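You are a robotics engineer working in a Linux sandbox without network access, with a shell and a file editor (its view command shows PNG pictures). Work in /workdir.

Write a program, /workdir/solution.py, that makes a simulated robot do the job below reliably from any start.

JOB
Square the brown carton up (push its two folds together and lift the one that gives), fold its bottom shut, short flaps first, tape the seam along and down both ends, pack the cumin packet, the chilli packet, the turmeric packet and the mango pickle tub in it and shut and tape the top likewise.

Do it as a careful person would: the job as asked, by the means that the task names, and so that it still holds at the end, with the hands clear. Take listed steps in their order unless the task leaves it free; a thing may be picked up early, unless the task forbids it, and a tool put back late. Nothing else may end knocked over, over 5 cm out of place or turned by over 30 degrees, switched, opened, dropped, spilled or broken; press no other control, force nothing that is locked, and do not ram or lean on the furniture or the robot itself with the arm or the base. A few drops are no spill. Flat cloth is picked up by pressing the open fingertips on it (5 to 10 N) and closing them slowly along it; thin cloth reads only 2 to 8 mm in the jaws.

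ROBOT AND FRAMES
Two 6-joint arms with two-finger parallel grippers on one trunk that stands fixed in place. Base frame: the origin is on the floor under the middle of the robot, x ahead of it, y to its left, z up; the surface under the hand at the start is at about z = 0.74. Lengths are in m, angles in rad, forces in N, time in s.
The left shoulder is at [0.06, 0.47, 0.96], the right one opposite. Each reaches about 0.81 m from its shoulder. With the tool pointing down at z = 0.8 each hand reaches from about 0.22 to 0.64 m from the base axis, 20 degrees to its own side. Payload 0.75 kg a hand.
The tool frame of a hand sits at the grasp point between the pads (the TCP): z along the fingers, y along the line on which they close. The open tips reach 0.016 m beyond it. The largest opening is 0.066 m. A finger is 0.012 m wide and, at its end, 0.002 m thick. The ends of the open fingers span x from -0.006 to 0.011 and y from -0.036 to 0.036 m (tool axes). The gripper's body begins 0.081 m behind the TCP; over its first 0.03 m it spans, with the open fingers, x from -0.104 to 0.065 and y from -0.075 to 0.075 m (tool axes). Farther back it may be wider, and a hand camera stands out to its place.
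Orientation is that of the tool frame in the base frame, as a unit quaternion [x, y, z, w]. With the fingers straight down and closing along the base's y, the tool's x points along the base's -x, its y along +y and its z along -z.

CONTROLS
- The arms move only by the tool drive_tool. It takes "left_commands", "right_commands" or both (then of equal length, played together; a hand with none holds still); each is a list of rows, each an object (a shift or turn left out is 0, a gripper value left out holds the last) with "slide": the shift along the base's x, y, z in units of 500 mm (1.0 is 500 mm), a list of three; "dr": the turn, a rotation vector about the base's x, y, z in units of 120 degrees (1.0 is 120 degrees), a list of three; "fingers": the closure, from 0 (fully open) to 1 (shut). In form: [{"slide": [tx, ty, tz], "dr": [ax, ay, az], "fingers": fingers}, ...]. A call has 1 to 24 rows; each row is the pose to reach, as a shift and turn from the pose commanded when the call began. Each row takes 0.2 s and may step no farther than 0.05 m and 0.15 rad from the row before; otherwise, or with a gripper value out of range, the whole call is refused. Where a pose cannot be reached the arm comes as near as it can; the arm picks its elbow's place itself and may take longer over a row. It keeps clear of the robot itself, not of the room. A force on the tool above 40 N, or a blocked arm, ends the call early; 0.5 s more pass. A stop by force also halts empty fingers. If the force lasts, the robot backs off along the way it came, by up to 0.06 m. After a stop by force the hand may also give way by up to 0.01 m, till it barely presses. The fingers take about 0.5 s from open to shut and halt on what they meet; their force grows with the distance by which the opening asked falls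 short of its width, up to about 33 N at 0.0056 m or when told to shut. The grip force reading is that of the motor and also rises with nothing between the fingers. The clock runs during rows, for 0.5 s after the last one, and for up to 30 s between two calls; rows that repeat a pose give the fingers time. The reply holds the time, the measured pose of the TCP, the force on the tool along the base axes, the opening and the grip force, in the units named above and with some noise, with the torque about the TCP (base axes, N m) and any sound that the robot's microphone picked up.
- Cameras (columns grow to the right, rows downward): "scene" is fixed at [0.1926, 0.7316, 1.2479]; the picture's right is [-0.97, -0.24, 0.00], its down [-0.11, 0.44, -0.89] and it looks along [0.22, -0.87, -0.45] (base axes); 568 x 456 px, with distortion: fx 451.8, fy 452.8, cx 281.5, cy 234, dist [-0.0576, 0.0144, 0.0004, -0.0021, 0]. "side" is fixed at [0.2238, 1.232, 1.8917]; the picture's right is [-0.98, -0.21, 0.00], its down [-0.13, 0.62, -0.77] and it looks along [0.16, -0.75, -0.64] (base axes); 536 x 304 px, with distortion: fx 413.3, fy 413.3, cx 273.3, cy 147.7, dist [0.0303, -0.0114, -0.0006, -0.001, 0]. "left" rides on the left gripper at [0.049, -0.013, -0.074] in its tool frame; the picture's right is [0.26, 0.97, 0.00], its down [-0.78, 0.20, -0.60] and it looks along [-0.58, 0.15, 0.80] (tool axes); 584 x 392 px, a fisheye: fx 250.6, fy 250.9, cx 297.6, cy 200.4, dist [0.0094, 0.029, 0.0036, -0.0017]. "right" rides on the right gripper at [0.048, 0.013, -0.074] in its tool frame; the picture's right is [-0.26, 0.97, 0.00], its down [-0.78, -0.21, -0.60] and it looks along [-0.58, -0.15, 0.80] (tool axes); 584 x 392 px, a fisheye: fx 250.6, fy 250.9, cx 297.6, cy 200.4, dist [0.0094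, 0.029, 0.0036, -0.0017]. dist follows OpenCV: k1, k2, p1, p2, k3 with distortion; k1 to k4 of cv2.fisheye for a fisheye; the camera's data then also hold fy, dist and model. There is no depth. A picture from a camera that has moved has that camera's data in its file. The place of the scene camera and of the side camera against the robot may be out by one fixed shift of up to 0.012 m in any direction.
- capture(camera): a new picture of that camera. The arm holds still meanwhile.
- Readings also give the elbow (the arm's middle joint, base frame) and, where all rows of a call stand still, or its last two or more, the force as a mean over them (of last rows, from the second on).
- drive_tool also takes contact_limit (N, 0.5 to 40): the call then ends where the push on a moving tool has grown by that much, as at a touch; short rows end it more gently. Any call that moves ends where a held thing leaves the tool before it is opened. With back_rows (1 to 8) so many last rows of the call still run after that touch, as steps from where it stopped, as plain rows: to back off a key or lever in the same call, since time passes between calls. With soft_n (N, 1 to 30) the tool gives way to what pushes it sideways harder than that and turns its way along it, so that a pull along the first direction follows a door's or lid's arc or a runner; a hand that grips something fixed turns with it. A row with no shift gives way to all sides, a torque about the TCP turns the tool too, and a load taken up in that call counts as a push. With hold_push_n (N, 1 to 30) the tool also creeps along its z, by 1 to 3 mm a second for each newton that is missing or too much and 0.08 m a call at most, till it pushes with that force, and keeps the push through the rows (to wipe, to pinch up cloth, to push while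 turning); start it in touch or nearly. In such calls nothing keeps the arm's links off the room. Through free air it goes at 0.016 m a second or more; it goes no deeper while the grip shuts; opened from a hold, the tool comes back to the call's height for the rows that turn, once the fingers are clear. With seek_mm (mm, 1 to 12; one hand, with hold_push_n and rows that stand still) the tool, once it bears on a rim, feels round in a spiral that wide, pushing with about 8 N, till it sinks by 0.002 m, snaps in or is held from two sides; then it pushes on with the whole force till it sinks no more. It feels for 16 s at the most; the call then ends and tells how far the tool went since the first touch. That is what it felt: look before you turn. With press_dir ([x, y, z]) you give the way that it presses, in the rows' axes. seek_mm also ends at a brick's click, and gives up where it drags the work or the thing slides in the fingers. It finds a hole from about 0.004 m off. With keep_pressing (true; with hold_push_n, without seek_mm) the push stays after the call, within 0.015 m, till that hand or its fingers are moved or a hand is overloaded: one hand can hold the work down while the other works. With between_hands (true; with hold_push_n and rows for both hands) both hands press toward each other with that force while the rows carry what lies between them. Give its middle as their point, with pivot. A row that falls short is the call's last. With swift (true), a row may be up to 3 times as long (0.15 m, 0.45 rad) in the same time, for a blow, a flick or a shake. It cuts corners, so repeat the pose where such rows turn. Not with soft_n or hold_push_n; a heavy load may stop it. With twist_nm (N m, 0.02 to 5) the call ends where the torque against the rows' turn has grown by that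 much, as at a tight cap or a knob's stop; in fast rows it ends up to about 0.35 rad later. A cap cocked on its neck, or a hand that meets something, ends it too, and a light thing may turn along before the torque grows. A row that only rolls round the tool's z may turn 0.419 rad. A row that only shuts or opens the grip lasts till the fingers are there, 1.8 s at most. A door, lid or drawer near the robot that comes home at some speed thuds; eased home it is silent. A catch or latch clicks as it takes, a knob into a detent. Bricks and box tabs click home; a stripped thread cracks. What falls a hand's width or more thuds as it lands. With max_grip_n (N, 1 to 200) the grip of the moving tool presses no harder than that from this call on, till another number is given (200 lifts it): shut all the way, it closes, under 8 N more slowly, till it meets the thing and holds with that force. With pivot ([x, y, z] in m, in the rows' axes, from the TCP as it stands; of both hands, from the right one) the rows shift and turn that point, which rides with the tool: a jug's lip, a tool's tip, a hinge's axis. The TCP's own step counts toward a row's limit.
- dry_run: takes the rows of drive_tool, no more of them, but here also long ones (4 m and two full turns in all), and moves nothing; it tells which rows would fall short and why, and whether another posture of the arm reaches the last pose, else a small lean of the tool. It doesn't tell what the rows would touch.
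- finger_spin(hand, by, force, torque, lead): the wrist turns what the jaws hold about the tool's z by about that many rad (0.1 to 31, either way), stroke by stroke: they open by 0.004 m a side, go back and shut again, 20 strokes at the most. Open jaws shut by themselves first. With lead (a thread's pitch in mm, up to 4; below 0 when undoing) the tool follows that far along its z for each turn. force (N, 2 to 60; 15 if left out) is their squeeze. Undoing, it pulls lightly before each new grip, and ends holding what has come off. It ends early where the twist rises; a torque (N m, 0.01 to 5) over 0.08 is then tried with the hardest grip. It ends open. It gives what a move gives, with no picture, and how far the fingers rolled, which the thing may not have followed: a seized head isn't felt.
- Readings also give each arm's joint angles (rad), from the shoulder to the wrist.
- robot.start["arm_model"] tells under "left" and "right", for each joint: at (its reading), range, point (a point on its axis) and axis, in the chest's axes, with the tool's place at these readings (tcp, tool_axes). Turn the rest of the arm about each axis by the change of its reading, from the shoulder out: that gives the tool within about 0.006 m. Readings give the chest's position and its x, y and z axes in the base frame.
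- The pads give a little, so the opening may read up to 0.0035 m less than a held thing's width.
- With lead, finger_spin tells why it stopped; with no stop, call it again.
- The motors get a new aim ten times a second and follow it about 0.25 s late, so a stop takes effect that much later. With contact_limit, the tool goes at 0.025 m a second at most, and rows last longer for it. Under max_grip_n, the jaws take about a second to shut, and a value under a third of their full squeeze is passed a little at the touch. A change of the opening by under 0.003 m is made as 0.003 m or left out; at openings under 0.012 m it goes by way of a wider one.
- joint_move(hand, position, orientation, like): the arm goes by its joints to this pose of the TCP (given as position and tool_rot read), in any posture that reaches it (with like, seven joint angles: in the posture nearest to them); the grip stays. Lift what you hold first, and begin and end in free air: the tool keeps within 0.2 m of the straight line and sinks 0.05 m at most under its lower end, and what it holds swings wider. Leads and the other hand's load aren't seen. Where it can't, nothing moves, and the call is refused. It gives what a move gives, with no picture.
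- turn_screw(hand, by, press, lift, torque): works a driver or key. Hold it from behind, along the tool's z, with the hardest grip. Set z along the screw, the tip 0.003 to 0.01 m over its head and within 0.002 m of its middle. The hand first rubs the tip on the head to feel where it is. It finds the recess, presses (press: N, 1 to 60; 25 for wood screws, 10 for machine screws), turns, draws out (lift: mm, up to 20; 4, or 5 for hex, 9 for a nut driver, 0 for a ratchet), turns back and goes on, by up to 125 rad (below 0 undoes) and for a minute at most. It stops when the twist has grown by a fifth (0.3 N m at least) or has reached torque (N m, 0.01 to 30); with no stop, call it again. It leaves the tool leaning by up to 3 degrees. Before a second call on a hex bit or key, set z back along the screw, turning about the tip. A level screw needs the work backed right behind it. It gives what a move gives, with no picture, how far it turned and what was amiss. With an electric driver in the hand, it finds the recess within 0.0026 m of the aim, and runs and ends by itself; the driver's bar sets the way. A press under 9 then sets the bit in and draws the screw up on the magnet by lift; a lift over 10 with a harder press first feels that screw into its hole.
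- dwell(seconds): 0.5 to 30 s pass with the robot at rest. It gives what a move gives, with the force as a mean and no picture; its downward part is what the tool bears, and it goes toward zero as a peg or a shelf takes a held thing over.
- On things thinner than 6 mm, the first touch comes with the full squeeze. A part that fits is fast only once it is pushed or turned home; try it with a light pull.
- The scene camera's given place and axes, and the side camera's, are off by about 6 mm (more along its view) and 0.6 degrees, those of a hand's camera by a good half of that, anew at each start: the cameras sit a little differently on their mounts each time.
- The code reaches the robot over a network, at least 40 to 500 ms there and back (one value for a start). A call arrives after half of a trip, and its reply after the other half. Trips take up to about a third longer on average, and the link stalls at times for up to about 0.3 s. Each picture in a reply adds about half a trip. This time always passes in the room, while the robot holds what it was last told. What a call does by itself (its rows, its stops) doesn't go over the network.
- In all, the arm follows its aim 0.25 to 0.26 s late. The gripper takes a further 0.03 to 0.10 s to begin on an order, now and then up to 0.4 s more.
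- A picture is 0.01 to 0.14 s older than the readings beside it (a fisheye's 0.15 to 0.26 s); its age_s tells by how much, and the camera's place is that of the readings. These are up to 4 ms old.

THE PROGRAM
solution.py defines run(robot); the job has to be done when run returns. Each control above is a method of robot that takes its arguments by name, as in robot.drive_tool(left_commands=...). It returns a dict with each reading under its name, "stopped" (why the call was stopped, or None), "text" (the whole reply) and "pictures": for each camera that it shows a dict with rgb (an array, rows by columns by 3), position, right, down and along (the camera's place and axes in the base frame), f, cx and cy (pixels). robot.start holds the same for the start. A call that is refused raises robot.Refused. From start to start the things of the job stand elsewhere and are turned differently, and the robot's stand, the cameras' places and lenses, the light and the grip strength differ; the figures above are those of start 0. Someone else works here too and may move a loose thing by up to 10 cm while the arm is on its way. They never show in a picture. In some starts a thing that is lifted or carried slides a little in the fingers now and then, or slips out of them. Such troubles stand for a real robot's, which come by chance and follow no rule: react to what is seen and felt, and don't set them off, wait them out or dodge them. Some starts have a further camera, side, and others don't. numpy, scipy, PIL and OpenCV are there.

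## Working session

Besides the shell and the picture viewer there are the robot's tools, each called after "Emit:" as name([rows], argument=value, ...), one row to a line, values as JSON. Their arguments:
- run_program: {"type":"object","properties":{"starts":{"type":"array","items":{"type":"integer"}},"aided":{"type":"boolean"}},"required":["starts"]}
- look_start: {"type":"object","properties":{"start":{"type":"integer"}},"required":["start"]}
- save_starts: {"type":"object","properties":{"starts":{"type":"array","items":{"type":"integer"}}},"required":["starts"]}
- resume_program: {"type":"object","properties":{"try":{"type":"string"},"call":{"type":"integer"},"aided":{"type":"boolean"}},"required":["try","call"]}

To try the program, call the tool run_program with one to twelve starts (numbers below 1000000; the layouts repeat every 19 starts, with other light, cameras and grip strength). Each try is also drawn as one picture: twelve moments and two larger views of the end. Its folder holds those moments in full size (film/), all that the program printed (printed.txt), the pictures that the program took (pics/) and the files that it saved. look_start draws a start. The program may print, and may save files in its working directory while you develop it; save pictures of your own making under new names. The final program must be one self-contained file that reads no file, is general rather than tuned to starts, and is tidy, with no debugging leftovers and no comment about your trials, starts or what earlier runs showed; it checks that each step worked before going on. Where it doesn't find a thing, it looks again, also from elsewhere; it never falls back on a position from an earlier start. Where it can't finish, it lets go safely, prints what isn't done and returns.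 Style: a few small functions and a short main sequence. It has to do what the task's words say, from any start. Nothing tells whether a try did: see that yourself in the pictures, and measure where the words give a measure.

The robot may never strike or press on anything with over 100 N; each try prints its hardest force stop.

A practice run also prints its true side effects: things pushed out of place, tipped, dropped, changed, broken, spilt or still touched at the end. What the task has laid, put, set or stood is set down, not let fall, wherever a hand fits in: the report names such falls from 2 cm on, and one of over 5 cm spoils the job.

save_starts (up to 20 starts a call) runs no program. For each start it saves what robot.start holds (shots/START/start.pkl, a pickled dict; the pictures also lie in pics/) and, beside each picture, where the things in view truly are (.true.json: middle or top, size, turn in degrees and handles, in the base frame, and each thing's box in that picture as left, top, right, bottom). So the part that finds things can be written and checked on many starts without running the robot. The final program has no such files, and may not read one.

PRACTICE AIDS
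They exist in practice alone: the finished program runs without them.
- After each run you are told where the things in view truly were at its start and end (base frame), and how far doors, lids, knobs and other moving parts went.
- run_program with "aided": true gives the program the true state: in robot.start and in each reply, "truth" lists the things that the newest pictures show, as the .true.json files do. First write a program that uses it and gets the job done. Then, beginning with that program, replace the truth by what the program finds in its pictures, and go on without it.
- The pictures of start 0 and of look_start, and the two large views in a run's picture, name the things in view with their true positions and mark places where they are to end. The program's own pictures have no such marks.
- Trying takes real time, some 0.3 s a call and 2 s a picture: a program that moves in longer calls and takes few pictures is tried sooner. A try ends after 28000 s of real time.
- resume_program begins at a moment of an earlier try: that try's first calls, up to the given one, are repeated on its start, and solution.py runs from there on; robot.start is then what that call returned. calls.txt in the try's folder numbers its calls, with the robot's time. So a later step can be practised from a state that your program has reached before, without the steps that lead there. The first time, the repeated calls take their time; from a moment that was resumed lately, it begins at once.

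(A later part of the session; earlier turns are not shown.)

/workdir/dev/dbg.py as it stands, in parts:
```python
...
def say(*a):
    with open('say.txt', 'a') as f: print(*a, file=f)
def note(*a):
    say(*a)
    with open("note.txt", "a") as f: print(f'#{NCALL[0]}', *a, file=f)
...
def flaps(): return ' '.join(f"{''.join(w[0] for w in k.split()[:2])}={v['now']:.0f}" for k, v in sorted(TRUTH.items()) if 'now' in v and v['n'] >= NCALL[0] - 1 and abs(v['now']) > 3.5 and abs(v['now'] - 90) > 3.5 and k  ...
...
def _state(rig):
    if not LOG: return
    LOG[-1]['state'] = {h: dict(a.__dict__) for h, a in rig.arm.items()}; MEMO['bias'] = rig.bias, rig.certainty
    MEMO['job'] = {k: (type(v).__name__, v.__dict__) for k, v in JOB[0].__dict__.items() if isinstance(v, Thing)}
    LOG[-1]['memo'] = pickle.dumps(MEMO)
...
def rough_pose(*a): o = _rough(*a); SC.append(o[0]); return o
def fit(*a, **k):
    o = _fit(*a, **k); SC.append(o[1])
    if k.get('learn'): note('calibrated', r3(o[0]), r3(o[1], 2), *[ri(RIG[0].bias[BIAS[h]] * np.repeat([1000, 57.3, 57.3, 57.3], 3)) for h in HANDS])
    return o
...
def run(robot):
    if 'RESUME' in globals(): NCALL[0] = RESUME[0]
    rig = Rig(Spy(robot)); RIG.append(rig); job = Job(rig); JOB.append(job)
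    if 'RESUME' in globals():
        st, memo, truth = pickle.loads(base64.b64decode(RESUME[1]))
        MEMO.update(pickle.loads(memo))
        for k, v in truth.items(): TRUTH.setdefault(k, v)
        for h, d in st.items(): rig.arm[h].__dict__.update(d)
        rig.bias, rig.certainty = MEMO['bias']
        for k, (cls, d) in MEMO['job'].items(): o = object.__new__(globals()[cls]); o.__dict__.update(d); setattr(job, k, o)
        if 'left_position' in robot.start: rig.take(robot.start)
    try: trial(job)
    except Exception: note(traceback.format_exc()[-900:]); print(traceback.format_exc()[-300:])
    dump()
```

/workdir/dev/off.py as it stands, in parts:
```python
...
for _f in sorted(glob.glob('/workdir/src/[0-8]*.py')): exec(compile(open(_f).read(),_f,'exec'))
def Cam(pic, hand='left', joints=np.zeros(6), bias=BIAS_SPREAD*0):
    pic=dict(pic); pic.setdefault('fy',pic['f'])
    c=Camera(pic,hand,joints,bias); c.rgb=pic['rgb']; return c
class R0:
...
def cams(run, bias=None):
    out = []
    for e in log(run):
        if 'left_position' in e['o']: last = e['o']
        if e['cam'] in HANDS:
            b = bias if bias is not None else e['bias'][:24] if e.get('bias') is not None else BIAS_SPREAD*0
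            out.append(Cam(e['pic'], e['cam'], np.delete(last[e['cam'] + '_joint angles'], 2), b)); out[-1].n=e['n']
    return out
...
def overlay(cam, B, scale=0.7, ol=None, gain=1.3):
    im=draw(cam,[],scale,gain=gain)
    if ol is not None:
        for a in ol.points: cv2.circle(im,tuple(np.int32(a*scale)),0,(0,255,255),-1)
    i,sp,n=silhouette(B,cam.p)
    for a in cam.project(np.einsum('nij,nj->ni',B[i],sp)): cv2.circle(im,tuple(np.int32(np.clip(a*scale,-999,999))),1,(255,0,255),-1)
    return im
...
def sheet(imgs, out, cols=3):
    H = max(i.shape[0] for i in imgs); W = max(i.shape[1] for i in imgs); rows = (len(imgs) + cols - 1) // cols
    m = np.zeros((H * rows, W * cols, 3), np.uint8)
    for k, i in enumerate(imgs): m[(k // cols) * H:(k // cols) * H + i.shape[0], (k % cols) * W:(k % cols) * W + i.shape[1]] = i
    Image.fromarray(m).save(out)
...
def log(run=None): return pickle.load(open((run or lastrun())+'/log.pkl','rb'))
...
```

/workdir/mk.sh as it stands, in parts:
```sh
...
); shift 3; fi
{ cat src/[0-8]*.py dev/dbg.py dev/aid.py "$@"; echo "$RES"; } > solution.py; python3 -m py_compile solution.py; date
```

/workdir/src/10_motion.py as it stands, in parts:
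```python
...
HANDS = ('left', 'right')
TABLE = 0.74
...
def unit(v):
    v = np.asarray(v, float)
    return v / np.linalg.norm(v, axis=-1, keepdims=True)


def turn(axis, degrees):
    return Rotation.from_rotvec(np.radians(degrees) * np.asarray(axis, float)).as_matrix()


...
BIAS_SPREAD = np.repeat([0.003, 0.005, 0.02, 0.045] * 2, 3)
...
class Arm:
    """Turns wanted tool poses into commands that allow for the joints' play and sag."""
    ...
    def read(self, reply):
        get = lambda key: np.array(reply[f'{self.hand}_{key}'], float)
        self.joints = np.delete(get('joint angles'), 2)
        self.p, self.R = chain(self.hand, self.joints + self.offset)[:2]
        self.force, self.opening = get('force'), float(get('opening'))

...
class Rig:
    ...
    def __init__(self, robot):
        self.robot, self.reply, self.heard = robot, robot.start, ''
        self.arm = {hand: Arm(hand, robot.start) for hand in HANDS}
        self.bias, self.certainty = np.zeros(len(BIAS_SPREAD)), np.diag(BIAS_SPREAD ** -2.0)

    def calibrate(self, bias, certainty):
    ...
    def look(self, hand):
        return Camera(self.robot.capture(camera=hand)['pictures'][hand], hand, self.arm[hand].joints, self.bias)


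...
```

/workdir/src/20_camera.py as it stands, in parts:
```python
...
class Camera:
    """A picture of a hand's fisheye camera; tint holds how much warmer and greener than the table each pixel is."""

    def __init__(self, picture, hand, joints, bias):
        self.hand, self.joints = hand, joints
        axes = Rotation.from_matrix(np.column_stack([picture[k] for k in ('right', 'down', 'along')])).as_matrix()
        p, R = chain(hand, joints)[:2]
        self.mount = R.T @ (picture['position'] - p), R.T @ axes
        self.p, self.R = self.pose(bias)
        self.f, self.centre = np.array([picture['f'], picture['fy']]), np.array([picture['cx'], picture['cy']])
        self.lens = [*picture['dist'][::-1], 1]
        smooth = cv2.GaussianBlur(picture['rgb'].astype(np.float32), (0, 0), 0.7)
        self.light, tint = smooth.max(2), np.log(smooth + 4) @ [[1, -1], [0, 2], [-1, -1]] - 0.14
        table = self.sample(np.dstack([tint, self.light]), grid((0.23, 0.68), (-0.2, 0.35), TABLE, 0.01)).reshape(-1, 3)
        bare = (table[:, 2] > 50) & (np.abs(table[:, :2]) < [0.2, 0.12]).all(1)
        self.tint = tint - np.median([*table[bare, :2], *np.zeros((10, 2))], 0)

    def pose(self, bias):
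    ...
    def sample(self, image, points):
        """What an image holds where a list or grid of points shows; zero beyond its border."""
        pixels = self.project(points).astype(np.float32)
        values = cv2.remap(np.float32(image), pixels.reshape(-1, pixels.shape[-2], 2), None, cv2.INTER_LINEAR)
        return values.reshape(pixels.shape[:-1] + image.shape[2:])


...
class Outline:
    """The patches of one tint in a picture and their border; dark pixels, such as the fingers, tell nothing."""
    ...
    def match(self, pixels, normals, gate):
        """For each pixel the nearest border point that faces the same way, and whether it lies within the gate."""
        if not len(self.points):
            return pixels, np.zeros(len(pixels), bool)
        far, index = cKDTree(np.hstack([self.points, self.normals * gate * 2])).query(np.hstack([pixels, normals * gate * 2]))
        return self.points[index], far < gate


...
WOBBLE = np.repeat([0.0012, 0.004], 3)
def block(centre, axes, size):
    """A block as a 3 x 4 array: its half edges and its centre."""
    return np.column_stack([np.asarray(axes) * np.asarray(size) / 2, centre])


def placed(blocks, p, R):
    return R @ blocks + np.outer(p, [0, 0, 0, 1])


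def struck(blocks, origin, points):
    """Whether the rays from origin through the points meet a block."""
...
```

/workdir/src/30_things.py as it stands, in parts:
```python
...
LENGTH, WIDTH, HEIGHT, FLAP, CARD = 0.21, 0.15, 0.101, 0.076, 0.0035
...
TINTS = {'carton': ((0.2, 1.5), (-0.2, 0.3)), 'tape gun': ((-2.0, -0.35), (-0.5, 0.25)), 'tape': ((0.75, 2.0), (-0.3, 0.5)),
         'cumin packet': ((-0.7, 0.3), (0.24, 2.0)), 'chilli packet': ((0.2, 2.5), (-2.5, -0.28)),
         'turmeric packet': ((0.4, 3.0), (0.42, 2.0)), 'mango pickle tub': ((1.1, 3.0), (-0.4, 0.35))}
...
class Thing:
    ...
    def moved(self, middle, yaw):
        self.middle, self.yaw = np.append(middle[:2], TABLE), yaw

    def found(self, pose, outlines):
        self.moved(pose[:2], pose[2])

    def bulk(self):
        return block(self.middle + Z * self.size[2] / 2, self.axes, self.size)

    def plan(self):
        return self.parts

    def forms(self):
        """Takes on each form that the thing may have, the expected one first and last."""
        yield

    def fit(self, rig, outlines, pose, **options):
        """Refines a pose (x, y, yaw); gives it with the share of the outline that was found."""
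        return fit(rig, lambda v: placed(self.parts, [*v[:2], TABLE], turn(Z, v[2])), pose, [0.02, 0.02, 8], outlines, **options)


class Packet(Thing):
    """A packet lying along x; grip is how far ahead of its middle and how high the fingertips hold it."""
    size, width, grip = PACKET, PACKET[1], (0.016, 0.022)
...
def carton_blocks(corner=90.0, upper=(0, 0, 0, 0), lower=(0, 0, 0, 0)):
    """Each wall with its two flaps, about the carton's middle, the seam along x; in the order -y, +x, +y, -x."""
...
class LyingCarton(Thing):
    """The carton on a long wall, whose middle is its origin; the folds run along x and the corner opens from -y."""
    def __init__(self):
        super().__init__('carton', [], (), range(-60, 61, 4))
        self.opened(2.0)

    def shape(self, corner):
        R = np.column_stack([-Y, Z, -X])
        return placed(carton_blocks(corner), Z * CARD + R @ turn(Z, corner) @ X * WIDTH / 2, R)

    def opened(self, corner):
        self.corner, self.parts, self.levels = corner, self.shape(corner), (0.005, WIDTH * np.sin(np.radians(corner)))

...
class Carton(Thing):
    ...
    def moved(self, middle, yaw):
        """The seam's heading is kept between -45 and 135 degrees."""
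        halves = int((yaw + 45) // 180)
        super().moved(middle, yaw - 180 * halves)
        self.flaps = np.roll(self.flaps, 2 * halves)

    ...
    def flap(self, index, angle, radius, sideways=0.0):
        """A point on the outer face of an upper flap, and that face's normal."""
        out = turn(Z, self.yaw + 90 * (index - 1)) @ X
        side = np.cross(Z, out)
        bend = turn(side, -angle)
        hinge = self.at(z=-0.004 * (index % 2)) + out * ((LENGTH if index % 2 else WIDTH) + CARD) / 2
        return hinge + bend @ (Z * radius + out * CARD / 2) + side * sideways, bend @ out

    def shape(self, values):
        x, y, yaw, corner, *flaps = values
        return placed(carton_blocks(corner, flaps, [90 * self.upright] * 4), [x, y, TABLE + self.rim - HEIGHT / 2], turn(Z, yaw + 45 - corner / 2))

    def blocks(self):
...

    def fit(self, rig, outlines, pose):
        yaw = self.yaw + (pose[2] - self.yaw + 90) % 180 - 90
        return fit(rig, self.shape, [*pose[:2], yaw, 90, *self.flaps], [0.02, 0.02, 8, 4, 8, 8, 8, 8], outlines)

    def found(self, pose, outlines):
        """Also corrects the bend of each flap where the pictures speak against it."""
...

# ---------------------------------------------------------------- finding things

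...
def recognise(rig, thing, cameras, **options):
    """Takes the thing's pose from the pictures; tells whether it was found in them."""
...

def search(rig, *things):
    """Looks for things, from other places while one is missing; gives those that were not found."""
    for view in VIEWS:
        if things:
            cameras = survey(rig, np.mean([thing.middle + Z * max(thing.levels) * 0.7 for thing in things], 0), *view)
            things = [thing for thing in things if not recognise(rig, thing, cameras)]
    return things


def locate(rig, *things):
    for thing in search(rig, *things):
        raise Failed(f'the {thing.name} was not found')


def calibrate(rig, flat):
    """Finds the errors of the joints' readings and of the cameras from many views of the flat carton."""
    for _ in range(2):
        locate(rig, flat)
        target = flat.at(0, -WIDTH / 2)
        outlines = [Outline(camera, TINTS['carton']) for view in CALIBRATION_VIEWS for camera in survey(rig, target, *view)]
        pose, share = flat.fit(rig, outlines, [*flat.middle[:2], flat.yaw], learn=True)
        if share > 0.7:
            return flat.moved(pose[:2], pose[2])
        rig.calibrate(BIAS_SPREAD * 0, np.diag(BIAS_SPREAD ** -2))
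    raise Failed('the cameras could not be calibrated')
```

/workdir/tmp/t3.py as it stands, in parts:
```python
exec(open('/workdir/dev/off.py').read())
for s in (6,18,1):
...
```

View /workdir/tmp/a.png

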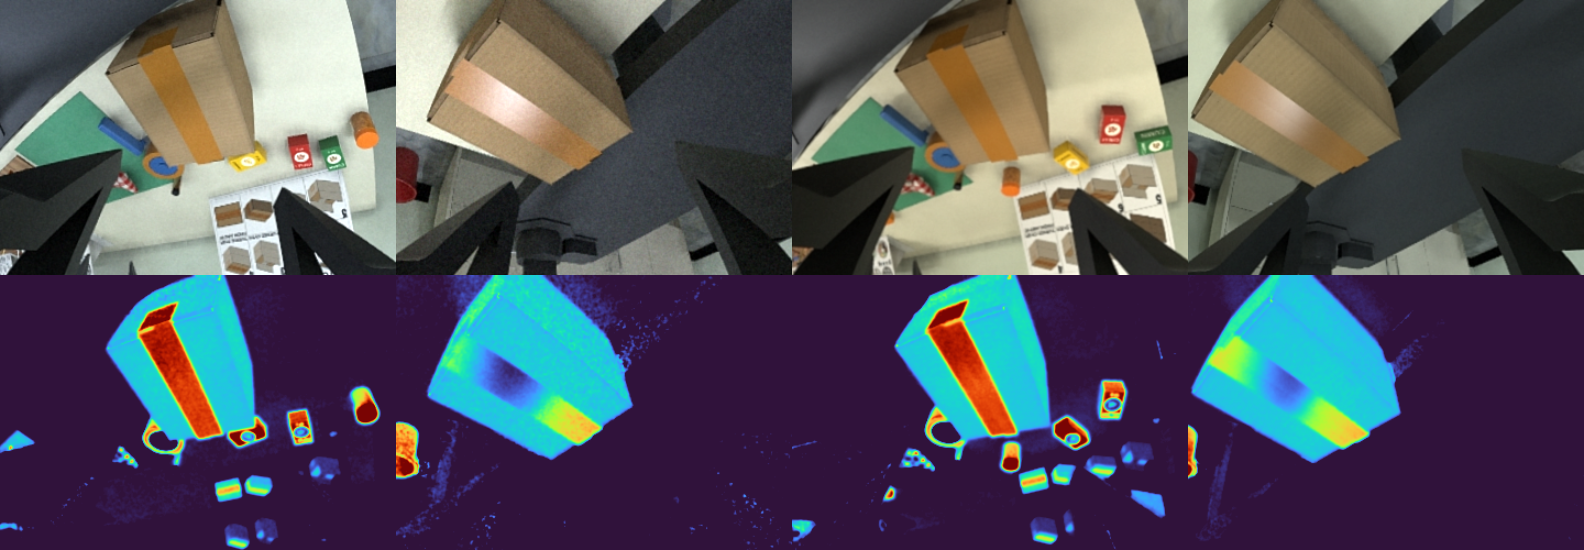

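```bash
cd /workdir; python3 - <<'E'
import re
p='src/20_camera.py'; s=open(p).read()
s=s.replace('''    """A picture of a hand's fisheye camera; tint holds how much warmer and greener than the table each pixel is."""

    def __init__(self, picture, hand, joints, bias):''','''    """A picture of a hand's fisheye camera; tint holds how much warmer and greener than the table each pixel is.

    whites collects the table's colour in all pictures of this camera."""

    def __init__(self, picture, hand, joints, bias, whites):''')
s=s.replace('''        bare = (table[:, 2] > 50) & (np.abs(table[:, :2]) < [0.2, 0.12]).all(1)
        self.tint = tint - np.median([*table[bare, :2], *np.zeros((10, 2))], 0)
''','''        bare = table[(table[:, 2] > 50) & (np.abs(table[:, :2]) < [0.25, 0.15]).all(1), :2]
        if len(bare) > 100:
            whites.append(np.median(bare[bare[:, 0] < np.percentile(bare[:, 0], 20) + 0.08], 0))
        self.tint = tint - np.median(whites or [0], 0)
''')
open(p,'w').write(s)
p='src/10_motion.py'; s=open(p).read()
s=s.replace("self.arm[hand].joints, self.bias)","self.arm[hand].joints, self.bias, self.whites[hand])")
s=s.replace("        self.arm = {hand: Arm(hand, robot.start) for hand in HANDS}\n","        self.arm = {hand: Arm(hand, robot.start) for hand in HANDS}\n        self.whites = {hand: [] for hand in HANDS}\n")
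open(p,'w').write(s)
p='dev/off.py'; s=open(p).read()
s=s.replace("bias=BIAS_SPREAD*0):\n","bias=BIAS_SPREAD*0, whites=None):\n",1).replace("c=Camera(pic,hand,joints,bias);","c=Camera(pic,hand,joints,bias,[] if whites is None else whites);")
s=s.replace("    out = []\n    for e in log(run):\n        if 'left_position'","    out = []; W = {h: [] for h in HANDS}\n    for e in log(run):\n        if 'left_position'").replace("2), b)); out[-1].n=e['n']","2), b, W[e['cam']])); out[-1].n=e['n']; out[-1].e=e")
s+='''
def job_state(run, n):
    e=[e for e in log(run) if e['n']<=n and 'memo' in e][-1]; M=pickle.loads(e['memo']); out={}
    for k,(cls,d) in M['job'].items(): o=object.__new__(globals()[cls]); o.__dict__.update(d); out[k]=o
    r=R0(); r.bias,r.certainty=M['bias']; return r,out
'''
open(p,'w').write(s)
p='dev/dbg.py'; s=open(p).read()
s=s.replace("MEMO['bias'] = rig.bias, rig.certainty","MEMO['bias'] = rig.bias, rig.certainty; MEMO['whites'] = rig.whites").replace("rig.bias, rig.certainty = MEMO['bias']","rig.bias, rig.certainty = MEMO['bias']; rig.whites = MEMO.get('whites', rig.whites)")
s=s.replace("except Exception: note(traceback.format_exc()[-900:]); print(traceback.format_exc()[-300:])","except Exception as e: note('EXC', repr(e), [f.name for f in traceback.extract_tb(e.__traceback__)][2:]); print(repr(e))")
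open(p,'w').write(s)
E
rm -f tmp/a.png; cat > tmp/t2.py <<'E'
exec(open('/workdir/dev/off.py').read())
ims=[]
for s,n in ((1,88),(6,87)):
    run=f'/workdir/runs/053_start{s}'; C=[c for c in cams(run) if c.n in (n-1,n)]; r,J=job_state(run,n); b=J['box']; b.flaps[:]=0
    O=[Outline(c,TINTS['carton']) for c in C]; sc,pose=rough_pose(b,O); v,sh=b.fit(r,O,pose); print(sc,pose,v,sh)
    ims+=[overlay(o.camera,b.shape(v),1.6,o)[:420,180:780] for o in O]
sheet(ims,'/workdir/tmp/a.png',2)
E
python3 tmp/t2.py
```

```text
0.7072953 (np.float64(0.3240000000000002), np.float64(0.08400000000000052), 91) [ 0.3242  0.0841 90.3825 89.838   0.4548  0.1677 -2.0113 -1.1436] 0.71875
0.71049786 (np.float64(0.3200000000000002), np.float64(0.1800000000000006), 87) [ 0.3213  0.1841 88.3406 91.7864  2.5666  1.148  -1.4987  1.8259] 0.748780487804878
```

View /workdir/tmp/a.png

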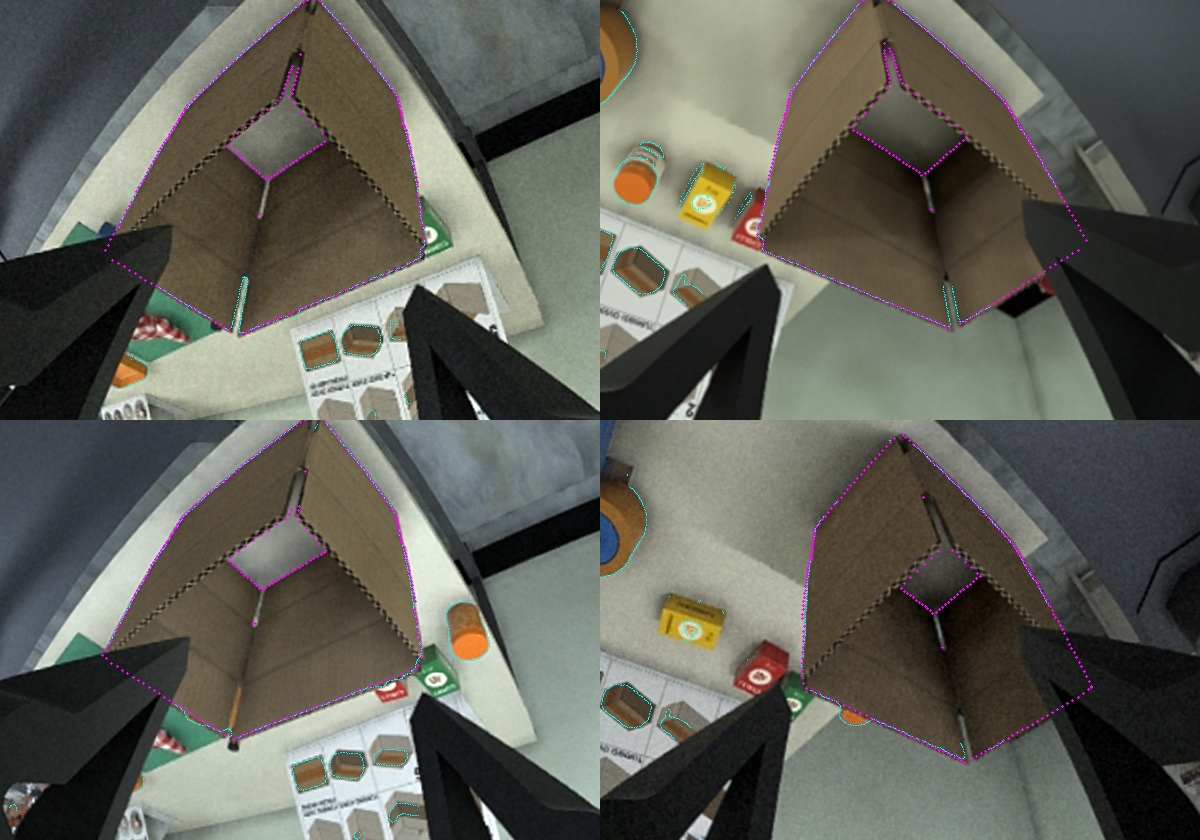

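```bash
cd /workdir; python3 - <<'E'
p='src/30_things.py'; s=open(p).read()
old=s[s.index('''    def found(self, pose, outlines):
        """Also corrects the bend'''):s.index('# ---------------------------------------------------------------- finding things')]
s=s.replace(old,'''    def found(self, pose, outlines):
        """Also notes flaps that stand higher than they should."""
        super().found(pose, outlines)
        for k, expected in enumerate(self.flaps):
            self.flaps[k] = next((angle for angle in range(0, int(expected) - 20, 10) if self.stands_out(k, angle, outlines)), expected)

    def stands_out(self, index, angle, outlines):
        """Whether card is seen wherever a flap at this angle would stand out from the carton as it is expected."""
        spots = product((0.04, 0.05, 0.06, 0.068), np.linspace(-0.06, 0.06, 7))
        probes, normal = np.array([self.flap(index, angle, *spot)[0] for spot in spots]), self.flap(index, angle, 0)[1]
        blocks, votes = self.blocks(), []
        blocks[:, :, :3] *= 1 + 0.004 / np.linalg.norm(blocks[:, :, :3], axis=1, keepdims=True)
        for outline in outlines:
            origin = outline.camera.p
            free = ~struck(blocks, origin, probes) & (np.abs(unit(probes - origin) @ normal) > 0.2)
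            votes += [vote for vote in outline.camera.sample(outline.vote, probes)[free] if vote]
        return len(votes) > 4 and np.mean(votes) > 0.8


''')
s=s.replace('''        return placed(carton_blocks(corner, flaps, [90 * self.upright] * 4), [x, y, TABLE + self.rim - HEIGHT / 2], turn(Z, yaw + 45 - corner / 2))
''','''        core = block(0 * Z, np.column_stack([X, turn(Z, corner) @ X, Z]), (LENGTH, WIDTH, HEIGHT - 0.01))
        blocks = np.array([core, *carton_blocks(corner, flaps, [90 * self.upright] * 4)])
        return placed(blocks, [x, y, TABLE + self.rim - HEIGHT / 2], turn(Z, yaw + 45 - corner / 2))
''')
s=s.replace('''        super().__init__('carton', [], (), range(-60, 61, 4))
        self.opened(2.0)
''','''        super().__init__('carton', [], (), range(-60, 61, 4))
        self.moved([0.35, 0.1], 0)
        self.opened(2.0)
''')
s=s.replace('''def search(rig, *things):''','''def search(rig, *things, **options):''').replace("if not recognise(rig, thing, cameras)]","if not recognise(rig, thing, cameras, **options)]")
s=s.replace('''def locate(rig, *things):
    for thing in search(rig, *things):''','''def locate(rig, *things, **options):
    for thing in search(rig, *things, **options):''').replace('''        locate(rig, flat)
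        target''','''        locate(rig, flat, wobble=WOBBLE * 8)
        target''')
s=s.replace("def fit(self, rig, outlines, pose):","def fit(self, rig, outlines, pose, **options):").replace("[0.02, 0.02, 8, 4, 8, 8, 8, 8], outlines)","[0.02, 0.02, 8, 4, 8, 8, 8, 8], outlines, **options)")
open(p,'w').write(s)
E
cat > tmp/t2.py <<'E'
exec(open('/workdir/dev/off.py').read())
for s,L in ((1,(88,96)),(18,(95,103)),(3,(89,97,114,125,135)),(6,(87,98,118,129,139,180)),(7,(97,105,122,133,143,185))):
    run=f'/workdir/runs/053_start{s}'; CC=cams(run)
    for n in L:
        C=[c for c in CC if c.n in (n-1,n)]; r,J=job_state(run,n); b=J['box']; T=C[-1].e['TRUTH']
        tf={k:v['now'] for k,v in T.items() if 'bottom' in k and 'now' in v}
        t=np.array([tf[[k for k in tf if k.startswith(w)][0]] for w in ('back','left','front','right')]).round()
        out=f'{s} #{n} true {t}'
        O=[Outline(c,TINTS['carton']) for c in C]
        for exp in (t.clip(0,90),[0,76,0,76],[42,88,0,88],[52,88,52,88],[90]*4):
            if np.any(np.array(exp)<t-15): continue
            b.flaps=np.array(exp,float); sc,pose=rough_pose(b,O); v,sh=b.fit(r,O,pose); b.found(v,O); out+=f' | {sc:.2f} {sh:.2f} {np.int32(b.flaps).tolist()}'
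            if exp is not None and len(out)<70: out+=f' fit{np.int32(v[4:]).tolist()}'
        print(out.replace(', ',','))
for s in (4,18,6,3):
    run=f'/workdir/runs/053_start{s}'; C=cams(run)[:2]; f=LyingCarton(); O=[Outline(c,TINTS['carton']) for c in C]; sc,pose=rough_pose(f,O); print(s,sc,f.fit(R0(),O,pose,wobble=WOBBLE*8))
E
python3 tmp/t2.py
```

```text
1 #88 true [0. 0. 0. 0.] | 0.71 1.00 [0,0,0,0] fit[0,0,-2,-1] | 0.71 0.86 [0,0,0,0] | 0.71 0.52 [0,0,0,0] | 0.71 0.53 [0,0,52,0] | 0.71 0.56 [0,0,90,0]
1 #96 true [ 0. 79.  0. 80.] | 0.72 0.98 [0,79,0,80] fit[0,79,-2,80] | 0.72 0.98 [0,76,0,76] | 0.72 0.61 [0,88,0,88] | 0.72 0.57 [0,88,52,88] | 0.72 0.64 [0,90,90,90]
18 #95 true [ 0.  0.  0. -0.] | 0.69 0.97 [0,0,0,0] fit[-1,-3,-3,-3] | 0.70 0.88 [0,0,0,0] | 0.70 0.53 [0,0,0,0] | 0.70 0.53 [0,0,52,0] | 0.70 0.56 [0,0,90,0]
18 #103 true [ 0. 78.  0. 80.] | 0.69 0.98 [0,78,0,80] fit[0,78,-1,80] | 0.70 0.98 [0,76,0,76] | 0.70 0.62 [0,88,0,88] | 0.70 0.57 [0,88,52,88] | 0.70 0.64 [0,90,90,90]
3 #89 true [0. 0. 0. 0.] | 0.70 0.94 [0,0,0,0] fit[0,1,-3,-1] | 0.71 0.84 [0,0,0,0] | 0.71 0.51 [0,0,0,0] | 0.71 0.52 [0,0,52,0] | 0.71 0.55 [0,0,90,0]
3 #97 true [ 0. 78.  0. 79.] | 0.72 0.97 [0,78,0,79] fit[0,78,-2,79] | 0.72 0.97 [0,76,0,76] | 0.72 0.63 [0,88,0,88] | 0.72 0.57 [0,88,52,88] | 0.72 0.64 [0,90,90,90]
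3 #114 true [41. 85.  0. 87.] | 0.96 0.95 [41,85,0,87] fit[39,85,0,87] | 0.97 0.95 [42,88,0,88] | 0.97 0.90 [52,88,52,88] | 0.97 0.98 [90,90,90,90]
3 #125 true [41. 85. -1. 87.] | 0.94 0.91 [41,85,0,87] fit[36,85,0,87] | 0.93 0.91 [42,88,0,88] | 0.93 0.73 [52,88,0,88] | 0.93 0.72 [90,90,0,90]
3 #135 true [53. 88. 24. 87.] | 0.94 0.82 [53,88,24,87] fit[49,88,26,87] | 0.92 0.58 [52,88,30,88] | 0.92 0.59 [90,90,30,90]
6 #87 true [ 0.  0.  0. -0.] | 0.71 0.96 [0,0,0,0] fit[2,1,-1,1] | 0.72 0.85 [0,0,0,10] | 0.72 0.50 [0,0,0,10] | 0.72 0.51 [0,0,52,10] | 0.71 0.55 [0,0,90,10]
6 #98 true [ 0. 79.  0. 79.] | 0.74 0.93 [0,79,0,79] fit[2,79,-3,79] | 0.74 0.93 [0,76,0,76] | 0.74 0.64 [0,88,0,88] | 0.74 0.55 [0,88,52,88] | 0.74 0.60 [0,90,90,90]
6 #118 true [43. 86.  0. 87.] | 0.96 0.94 [43,86,0,87] fit[44,86,-2,87] | 0.97 0.93 [42,88,0,88] | 0.97 0.89 [52,88,52,88] | 0.96 0.96 [90,90,90,90]
6 #129 true [43. 86. -1. 87.] | 0.94 0.89 [43,86,0,87] fit[41,86,-1,87] | 0.94 0.89 [42,88,0,88] | 0.94 0.72 [52,88,0,88] | 0.93 0.69 [90,90,0,90]
6 #139 true [53. 89. 41. 88.] | 0.91 0.89 [53,89,41,88] fit[52,89,42,88] | 0.90 0.89 [52,88,52,88] | 0.90 0.82 [90,90,90,90]
6 #180 true [90. 90. 90. 90.] | 0.96 0.89 [90,90,90,90] fit[89,90,90,90] | 0.97 0.89 [90,90,90,90]
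7 #97 true [ 0.  0.  0. -0.] | 0.71 0.94 [0,0,0,0] fit[2,0,-2,-1] | 0.72 0.85 [0,0,0,0] | 0.72 0.52 [0,0,0,0] | 0.72 0.52 [0,0,52,0] | 0.72 0.56 [0,0,90,0]
7 #105 true [ 0. 78.  0. 80.] | 0.71 0.96 [0,78,0,80] fit[1,78,-4,80] | 0.73 0.96 [0,76,0,76] | 0.73 0.66 [0,88,0,88] | 0.72 0.58 [0,88,52,88] | 0.72 0.64 [0,90,90,90]
7 #122 true [41. 85.  0. 87.] | 0.95 0.94 [41,85,0,87] fit[41,85,0,87] | 0.97 0.94 [42,88,0,88] | 0.97 0.92 [52,88,52,88] | 0.97 0.99 [90,90,90,90]
7 #133 true [40. 85. -1. 87.] | 0.96 0.83 [40,85,0,87] fit[36,85,-1,87] | 0.97 0.83 [42,88,0,88] | 0.97 0.74 [52,88,0,88] | 0.97 0.74 [90,90,0,90]
7 #143 true [53. 88. 52. 88.] | 0.90 0.79 [53,88,52,88] fit[49,88,50,88] | 0.91 0.79 [52,88,52,88] | 0.91 0.74 [90,90,90,90]
7 #185 true [90. 90. 90. 90.] | 0.94 0.78 [90,90,90,90] fit[88,90,90,90] | 0.95 0.78 [90,90,90,90]
4 0.680918 (array([0.3252, 0.0349, 9.7016]), np.float64(0.9563492063492064))
18 0.7270358 (array([ 0.3644,  0.0216, -3.9089]), np.float64(0.9078498293515358))
6 0.80364203 (array([0.3939, 0.1813, 2.6206]), np.float64(0.9887005649717514))
3 0.8484642 (array([  0.404 ,   0.0692, -26.7481]), np.float64(0.9833333333333333))
```

```bash
cd /workdir; cat > tmp/t4.py <<'E'
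import re,glob,sys,collections
import numpy as np
D=collections.defaultdict(list)
for f in glob.glob(f'/workdir/runs/{sys.argv[1]}*/say.txt'):
    for l in open(f):
        m=re.match(r'#(\d+) \d+s (\w+)',l)
        if m:
            for h,e,d in re.findall(r'([LR])\[[^]]*\] e\[([^]]*)\] (\d+)d',l): D[m[2]].append(np.linalg.norm(eval(e)))
for k,v in D.items(): print(k,len(v),np.int32(np.percentile(v,[50,90,97])),np.int32(sorted(v)[-4:]))
E
python3 tmp/t4.py 053; cat dev/fake.py | head -90
```

```text
survey 218 [2 4 6] [ 6  7 31 42]
slide_flat 60 [ 3 10 22] [19 20 27 27]
wedge_under 48 [ 3  7 11] [ 8  9 12 14]
feel_down 74 [2 6 8] [ 8  9  9 10]
square_up 100 [ 6 12 13] [13 13 13 14]
roll_carton 90 [3 6 9] [ 9 10 10 12]
fold_short_flaps 72 [2 5 5] [5 6 6 7]
fold_far_flap 42 [2 4 7] [5 5 7 8]
park 10 [2 4 4] [2 3 4 5]
swing 18 [2 3 3] [3 3 3 4]
fold_long_flaps 33 [ 3 16 20] [17 19 20 20]
take_gun 44 [2 4 5] [4 4 5 5]
hold_seam 18 [2 4 5] [4 4 4 5]
roll_tape 77 [ 6 13 17] [17 17 19 41]
hold_edge 18 [ 3 14 30] [ 6  8 29 30]
withdraw 8 [16 42 42] [27 31 41 43]
is_taped 14 [2 3 4] [3 3 4 5]
put_gun 25 [ 3 10 22] [ 7 11 21 22]
# offline dry run of solution.py on a layout, with perfect perception: checks joints and clearances.  fake.py START [v]
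import sys, pickle, os, glob, json, numpy as np
os.chdir('/workdir/tmp')
src = open('/workdir/solution.py').read(); G = {}; exec(compile(src, 'solution.py', 'exec'), G)
from scipy.spatial.transform import Rotation
HANDS = G['HANDS']; exec(open('/workdir/dev/geo.py').read(), G); W = {h: 0.066 for h in HANDS}
S = int(sys.argv[1]); T = {}
for f in glob.glob(f'/workdir/shots/{S}/pics/*.true.json'): T.update({t['name'].replace('brown carton ', ''): t for t in json.load(open(f))['things']})
T.setdefault('blue tape gun', dict(centre=[0.43, {7: -0.164, 8: -0.3, 13: -0.24, 14: -0.27, 17: -0.29}.get(S), 0.769], yaw=0))
class Fake:
    Refused = ValueError
    def __init__(s, start): s.start = start; s.o = dict(start); s.o.pop('truth', None); s.rig = None; s.pics = 0
    def out(s):
        for h, a in s.rig.arm.items():
            s.o[h + '_joint angles'] = np.insert(a.q, 2, 0)
            s.o[h + '_opening'] = {'pick': 0.05, 'take_gun': 0.02}.get(WHO[0], W[h])
        return dict(s.o, stopped=None, text='')
    def drive_tool(s, **k): s.o['time_s'] += 0.8 + 0.2 * len(k.get('left_commands') or k.get('right_commands')); return s.out()
    def dwell(s, seconds): s.o['time_s'] += seconds; return s.out()
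    def capture(s, camera): s.pics += 1; s.o['time_s'] += 0.6; return dict(s.out(), pictures=s.start['pictures'])
F = Fake(pickle.load(open(f'/workdir/shots/{S}/start.pkl', 'rb'))); WHO = ['']
Rig, Arm = G['Rig'], G['Arm']; init = Rig.__init__; GOODS = {}
def ini(s, r): init(s, r); F.rig = s
Rig.__init__ = ini; Rig.look = lambda s, h: F.capture(h) and None
def rec(rig, th, cams, **k):
    if not hasattr(th, 'known') and not isinstance(th, G['Carton']):
        th.known = 1
        if isinstance(th, G['LyingCarton']): t = T['inside']; y = t['yaw'] + 90; th.moved(np.array(t['top']) + G['turn'](G['Z'], y) @ G['X'] * 0.0447, y)
        else: t = T['blue tape gun' if th.name == 'tape gun' else th.name]; th.moved(np.array(t['centre']), t['yaw'] + 90 * ('packet' in th.name))
    return True
G['recognise'] = rec; G['Outline'] = lambda *a: None; G['LyingCarton'].fit = lambda s, rig, o, pose, **k: (pose, 1)
def via(name):
    f = G[name]
    def g(*a):
        try: f(*a)
        except (AttributeError, G['Stopped']): pass
        return True
    G[name] = g
for n in ('is_packed', 'is_taped'): via(n)
def feel(rig, *hands): rig.move(**{h: [(rig.arm[h].aim[0] - G['Z'] * 0.011, None)] for h in hands}, free=False)
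G['feel_down'] = feel
wu = G['wedge_under']
def wedge(rig, flat):
    try: wu(rig, flat)
    except G['Stopped']: rig.go('right', (rig.arm['right'].p - G['Y'] * 0.05, None))
G['wedge_under'] = wedge
Q = {h: [] for h in HANDS}; cmd = Arm.command
def c2(s, *a):
    q0 = s.q; o = cmd(s, *a); Q[s.hand].append((s.q, np.abs(s.q - q0).max())); return o
Arm.command = c2
fol = Rig.follow
def f2(s, paths, *a, **k):
    fr = sys._getframe(1)
    while fr.f_code.co_name in ('move', 'go', 'travel', 'roll'): fr = fr.f_back
    WHO[0] = fr.f_code.co_name
    for h in Q: Q[h].clear()
    q0 = {h: s.arm[h].q for h in HANDS}
    for h, f in (a[0] if a else k.get('fingers', {})).items(): W[h] = 0.066 * (1 - np.min(f))
    fol(s, paths, *a, **k); line = f"#{G['NCALL'][0]} {F.o['time_s']:.0f}s"; bad = False
    for h in paths:
        q = np.array([x[0] for x in Q[h]]); m = min(G['joint_margin'](x) for x in q); d = max(x[1] for x in Q[h])
        b = q[:, 4].min(); w = max(np.linalg.norm(G['chain'](h, x)[3][3] - G['shoulder'](h)) for x in q)
        if m < 0.1 or d > 0.3 or b < 0.2 or w > 0.59 or len(sys.argv) > 2:
            line += f" {h[0]} m{m:.2f} d{d:.2f} b{b:.2f} w{w:.3f} {np.round(q[-1], 1).tolist()}".replace(', ', ','); bad = True
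    worst = {}; job = G['JOB'][0]; OB = {}
    if job.home is not None and s.arm['right'].weight == 0 and WHO[0] not in ('take_gun', 'put_gun'): OB.update(G['put'](G['GUNB'], job.gun.middle + [0, 0, 0.029], job.gun.axes))
    if job.box is not None and WHO[0] in ('survey', 'park', 'take_gun', 'put_gun', 'is_packed', 'is_taped', 'pick', 'draw_near') or job.box is not None and sys._getframe(1).f_code.co_name == 'travel' and WHO[0] != 'roll_carton':
        OB.update({f'box{i}': b for i, b in enumerate(job.box.blocks())})
    for i in range(0, max(len(v) for v in Q.values()), 2):
        B = {}
        for h in HANDS:
            q = Q[h][i][0] if Q[h] else q0[h]; B[h] = G['arm_blocks'](h, q, W[h])
            if h == 'right' and s.arm[h].weight > 3:
                p, R = G['chain'](h, q)[:2]; Rg = R @ G['HOLD'].T; B[h].update(G['put'](G['GUNB'], p - Rg @ G['GRIP'], Rg))
        cand = {'LR': G['bdist'](B['left'], B['right'])}
        for h in paths:
            own = {k: v for k, v in B[h].items() if k != 'upper'}
            cand[h[0]] = G['bdist']({k: v for k, v in own.items() if k[:2] not in ('f0', 'f1', 'pl', 'ro')}, G['ROOM'])
            if OB: cand[h[0] + 'o'] = G['bdist'](own, OB)
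        for kk, v in cand.items(): worst[kk] = min(worst.get(kk, v), v)
    for kk, v in worst.items():
        if v[0] < (0.025 if kk == 'LR' else 0.012): line += f" [{kk} {v[0]*1000:.0f} {v[1]}/{v[2]}]"; bad = True
    if bad: print(WHO[0], line, flush=True)
Rig.follow = f2; G['say'] = lambda *a: None; G['note'] = lambda *a: print(*a) if 'Traceback' in str(a[0]) or 'File' in str(a[0]) or '==' in str(a[0]) else None; G['dump'] = lambda: 0
G['run'](F); print('end', F.o['time_s'], 'calls', G['NCALL'][0], 'pics', F.pics)
```

```bash
cd /workdir; grep -h slide_flat runs/053_start{7,6}/say.txt | cut -c1-170; grep -h -E 'put_gun|roll_tape|hold_' runs/053_start7/say.txt | head -25 | cut -c1-150;  grep -h -E 'put_gun' runs/053_start6/say.txt | cut -c1-100
```

```text
#35 62s slide_flat L[391,225,847] e[1,1,-1] 1d F[2,-2,3] o46 R[390,69,847] e[-1,-3,0] 0d F[-11,-16,0] o46 C[385,170,742] -90 0   
#36 63s slide_flat L[391,225,781] e[0,1,2] 0d F[2,-1,4] o46 R[390,69,781] e[-2,1,2] 0d F[2,2,3] o46 C[385,170,742] -90 0   
#37 64s slide_flat L[391,225,767] e[-2,3,1] 1d F[-12,9,27] o45 R[390,69,767] e[-1,-1,5] 1d F[-14,-20,23] o45 C[385,170,742] -90 0   
#38 66s slide_flat L[327,246,767] e[6,-2,1] 1d F[11,-4,4] o45 R[327,89,767] e[26,-6,5] 2d F[11,8,9] o45 C[344,187,742] -85 0   
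#39 67s slide_flat L[335,243,817] e[3,-4,0] 0d F[-3,1,-7] o46 R[335,87,817] e[1,2,-2] 0d F[3,4,-5] o46 C[338,187,742] -86 0   
#43 74s slide_flat L[341,244,847] e[0,0,-1] 0d F[-8,4,1] o46 R[351,88,847] e[-1,0,1] 1d F[-11,-18,1] o46 C[338,187,742] -86 0   
#44 75s slide_flat L[341,244,781] e[0,-1,-1] 1d F[2,-2,4] o46 R[351,88,781] e[-1,2,0] 0d F[0,4,4] o46 C[338,187,742] -86 0   
#45 76s slide_flat L[341,244,767] e[-2,2,1] 0d F[0,4,21] o46 R[351,88,767] e[-1,1,5] 0d F[-8,-12,20] o46 C[339,188,742] -86 0   
#46 77s slide_flat L[333,243,767] e[2,1,2] 1d F[2,-1,9] o46 R[331,87,767] e[14,-2,5] 1d F[11,14,7] o45 C[336,187,742] -87 0   
#47 78s slide_flat L[335,243,817] e[2,0,3] 1d F[-2,0,-6] o46 R[335,87,817] e[3,-3,-4] 0d F[-1,0,-5] o46 C[331,184,742] -87 0   
#35 70s slide_flat L[385,218,847] e[0,1,1] 0d F[1,0,4] o46 R[393,62,847] e[1,3,1] 0d F[-11,-16,0] o46 C[382,168,742] -86 0   
#36 71s slide_flat L[385,218,781] e[0,3,1] 1d F[1,-1,3] o46 R[393,62,781] e[-1,-1,2] 0d F[1,2,3] o46 C[382,168,742] -86 0   
#37 72s slide_flat L[385,218,767] e[-2,3,1] 1d F[-7,8,27] o45 R[393,62,767] e[1,-1,6] 0d F[-9,-14,23] o45 C[382,168,742] -86 0   
#38 74s slide_flat L[328,242,767] e[4,-2,1] 1d F[8,-3,3] o46 R[327,85,767] e[25,-11,5] 2d F[11,8,8] o46 C[342,183,742] -86 0   
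#39 75s slide_flat L[335,239,817] e[1,-2,2] 1d F[-2,1,-6] o46 R[335,82,817] e[3,-2,-3] 0d F[0,2,-5] o46 C[334,183,742] -86 0   
#156 288s hold_seam L[240,67,1027] e[-1,-2,-5] 1d F[-3,10,-4] o66 C[335,116,866] 166 90 bb=53 bt=6 fb=52  
#157 289s hold_seam L[240,67,997] e[0,-1,1] 0d F[1,-2,4] o66 C[335,116,866] 166 90 bb=53 bt=6 fb=52  
#158 291s hold_seam L[240,67,937] e[0,-1,4] 1d F[2,-3,25] o65 C[335,116,866] 166 90 bt=6  
#159 294s roll_tape R[491,-24,1086] e[-5,1,3] 0d F[-13,-11,-10] o22 C[335,115,866] 166 90 bt=7  
#160 295s roll_tape R[489,8,1056] e[1,1,1] 0d F[-14,-13,-8] o22 C[335,115,866] 166 90 bt=7  
#161 296s roll_tape R[475,12,1056] e[-4,6,-7] 1d F[16,10,-4] o22 C[335,115,866] 166 90 bt=7  
#162 300s roll_tape R[475,12,1102] e[-9,8,5] 1d F[-8,-11,-10] o22 C[335,115,866] 166 90 bt=7  
#163 301s roll_tape R[473,12,1124] e[-7,5,6] 1d F[-17,-14,-13] o22 C[335,115,866] 166 90 bt=7  
#164 302s roll_tape R[458,16,1122] e[-6,7,-6] 1d F[5,4,-6] o22 C[335,115,866] 166 90 bt=7  
#165 305s roll_tape R[393,34,1116] e[8,-4,-1] 1d F[10,9,9] o22 C[335,115,866] 166 90 bt=7  rip, rip 
roll_tape  rip, rip 
#166 306s hold_edge L[240,67,960] e[-1,4,0] 1d F[0,1,-6] o66 C[335,117,866] 166 90 bt=6  
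#167 309s hold_edge L[340,114,964] e[1,4,1] 1d F[-9,5,0] o0 C[335,117,866] 166 90 bt=6  
#168 311s hold_edge L[340,114,934] e[2,-1,1] 2d F[1,1,19] o0 C[334,114,866] 166 90 bt=8  
#170 318s roll_tape R[112,109,1072] e[5,-1,-5] 1d F[4,-12,-2] o22 C[334,113,866] 166 90 bt=8  rip, rip, rip, rip rip 
roll_tape  rip, rip, rip, rip rip 
#171 321s roll_tape R[77,118,1049] e[4,-2,-3] 1d F[-1,4,1] o22 C[334,113,866] 166 90 bt=8  
#172 325s roll_tape R[70,120,993] e[16,-2,-3] 2d F[-4,1,0] o24 C[334,113,866] 166 90 bt=8  rip, rip 
roll_tape  rip, rip 
#173 328s roll_tape R[90,115,1040] e[4,-3,-2] 1d F[3,-14,-5] o23 C[334,113,866] 166 90 bt=8  snap 
roll_tape  snap 
#174 330s roll_tape R[103,111,1156] e[3,-1,-6] 1d F[-1,0,-10] o23 C[334,113,866] 166 90 bt=8  
#175 331s roll_tape L[347,131,985] e[-2,0,4] 1d F[-1,0,-7] o0 C[333,121,866] 166 90 bt=6  
#176 335s roll_tape R[363,-165,1176] e[4,-3,-4] 1d F[-8,-4,-12] o22 C[333,121,866] 166 90 bt=6  
#177 340s put_gun R[381,-214,924] e[3,0,-2] 1d F[11,8,-4] o22 C[333,121,866] 166 90 bt=6  
#173 368s put_gun R[422,-219,924] e[-1,-1,-3] 1d F[13,9,-5] o22 C[320,115,866] 168 90 bt=4  
#174 370s put_gun R[422,-219,893] e[0,0,5] 0d F[10,6,-2] o22 C[320,115,866] 168 90 bt=4  
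#175 374s put_gun R[422,-219,762] e[1,-2,1] 0d F[-2,0,5] o22 C[320,115,866] 168 90 bt=4  
#176 375s put_gun R[422,-219,762] e[0,-1,-1] 0d F[-1,-1,2] o66 C[320,115,866] 168 90 bt=4  
#177 378s put_gun R[422,-219,982] e[0,3,4] 1d F[0,1,-5] o66 C[320,115,866] 168 90 bt=4  
#217 476s put_gun R[422,-219,924] e[3,0,-3] 1d F[13,8,-6] o22 C[320,117,866] 168 90 bt=4  
#218 478s put_gun R[422,-219,893] e[-1,2,7] 1d F[8,8,0] o22 C[320,117,866] 168 90 bt=4  
#219 482s put_gun R[422,-219,762] e[-2,-2,1] 1d F[-2,0,4] o22 C[320,117,866] 168 90 bt=4  
#220 483s put_gun R[422,-219,762] e[-2,-1,0] 1d F[1,1,4] o66 C[320,117,866] 168 90 bt=4  
#221 486s put_gun R[422,-219,982] e[-4,2,4] 1d F[0,0,-6] o66 C[320,117,866] 168 90 bt=4  
```

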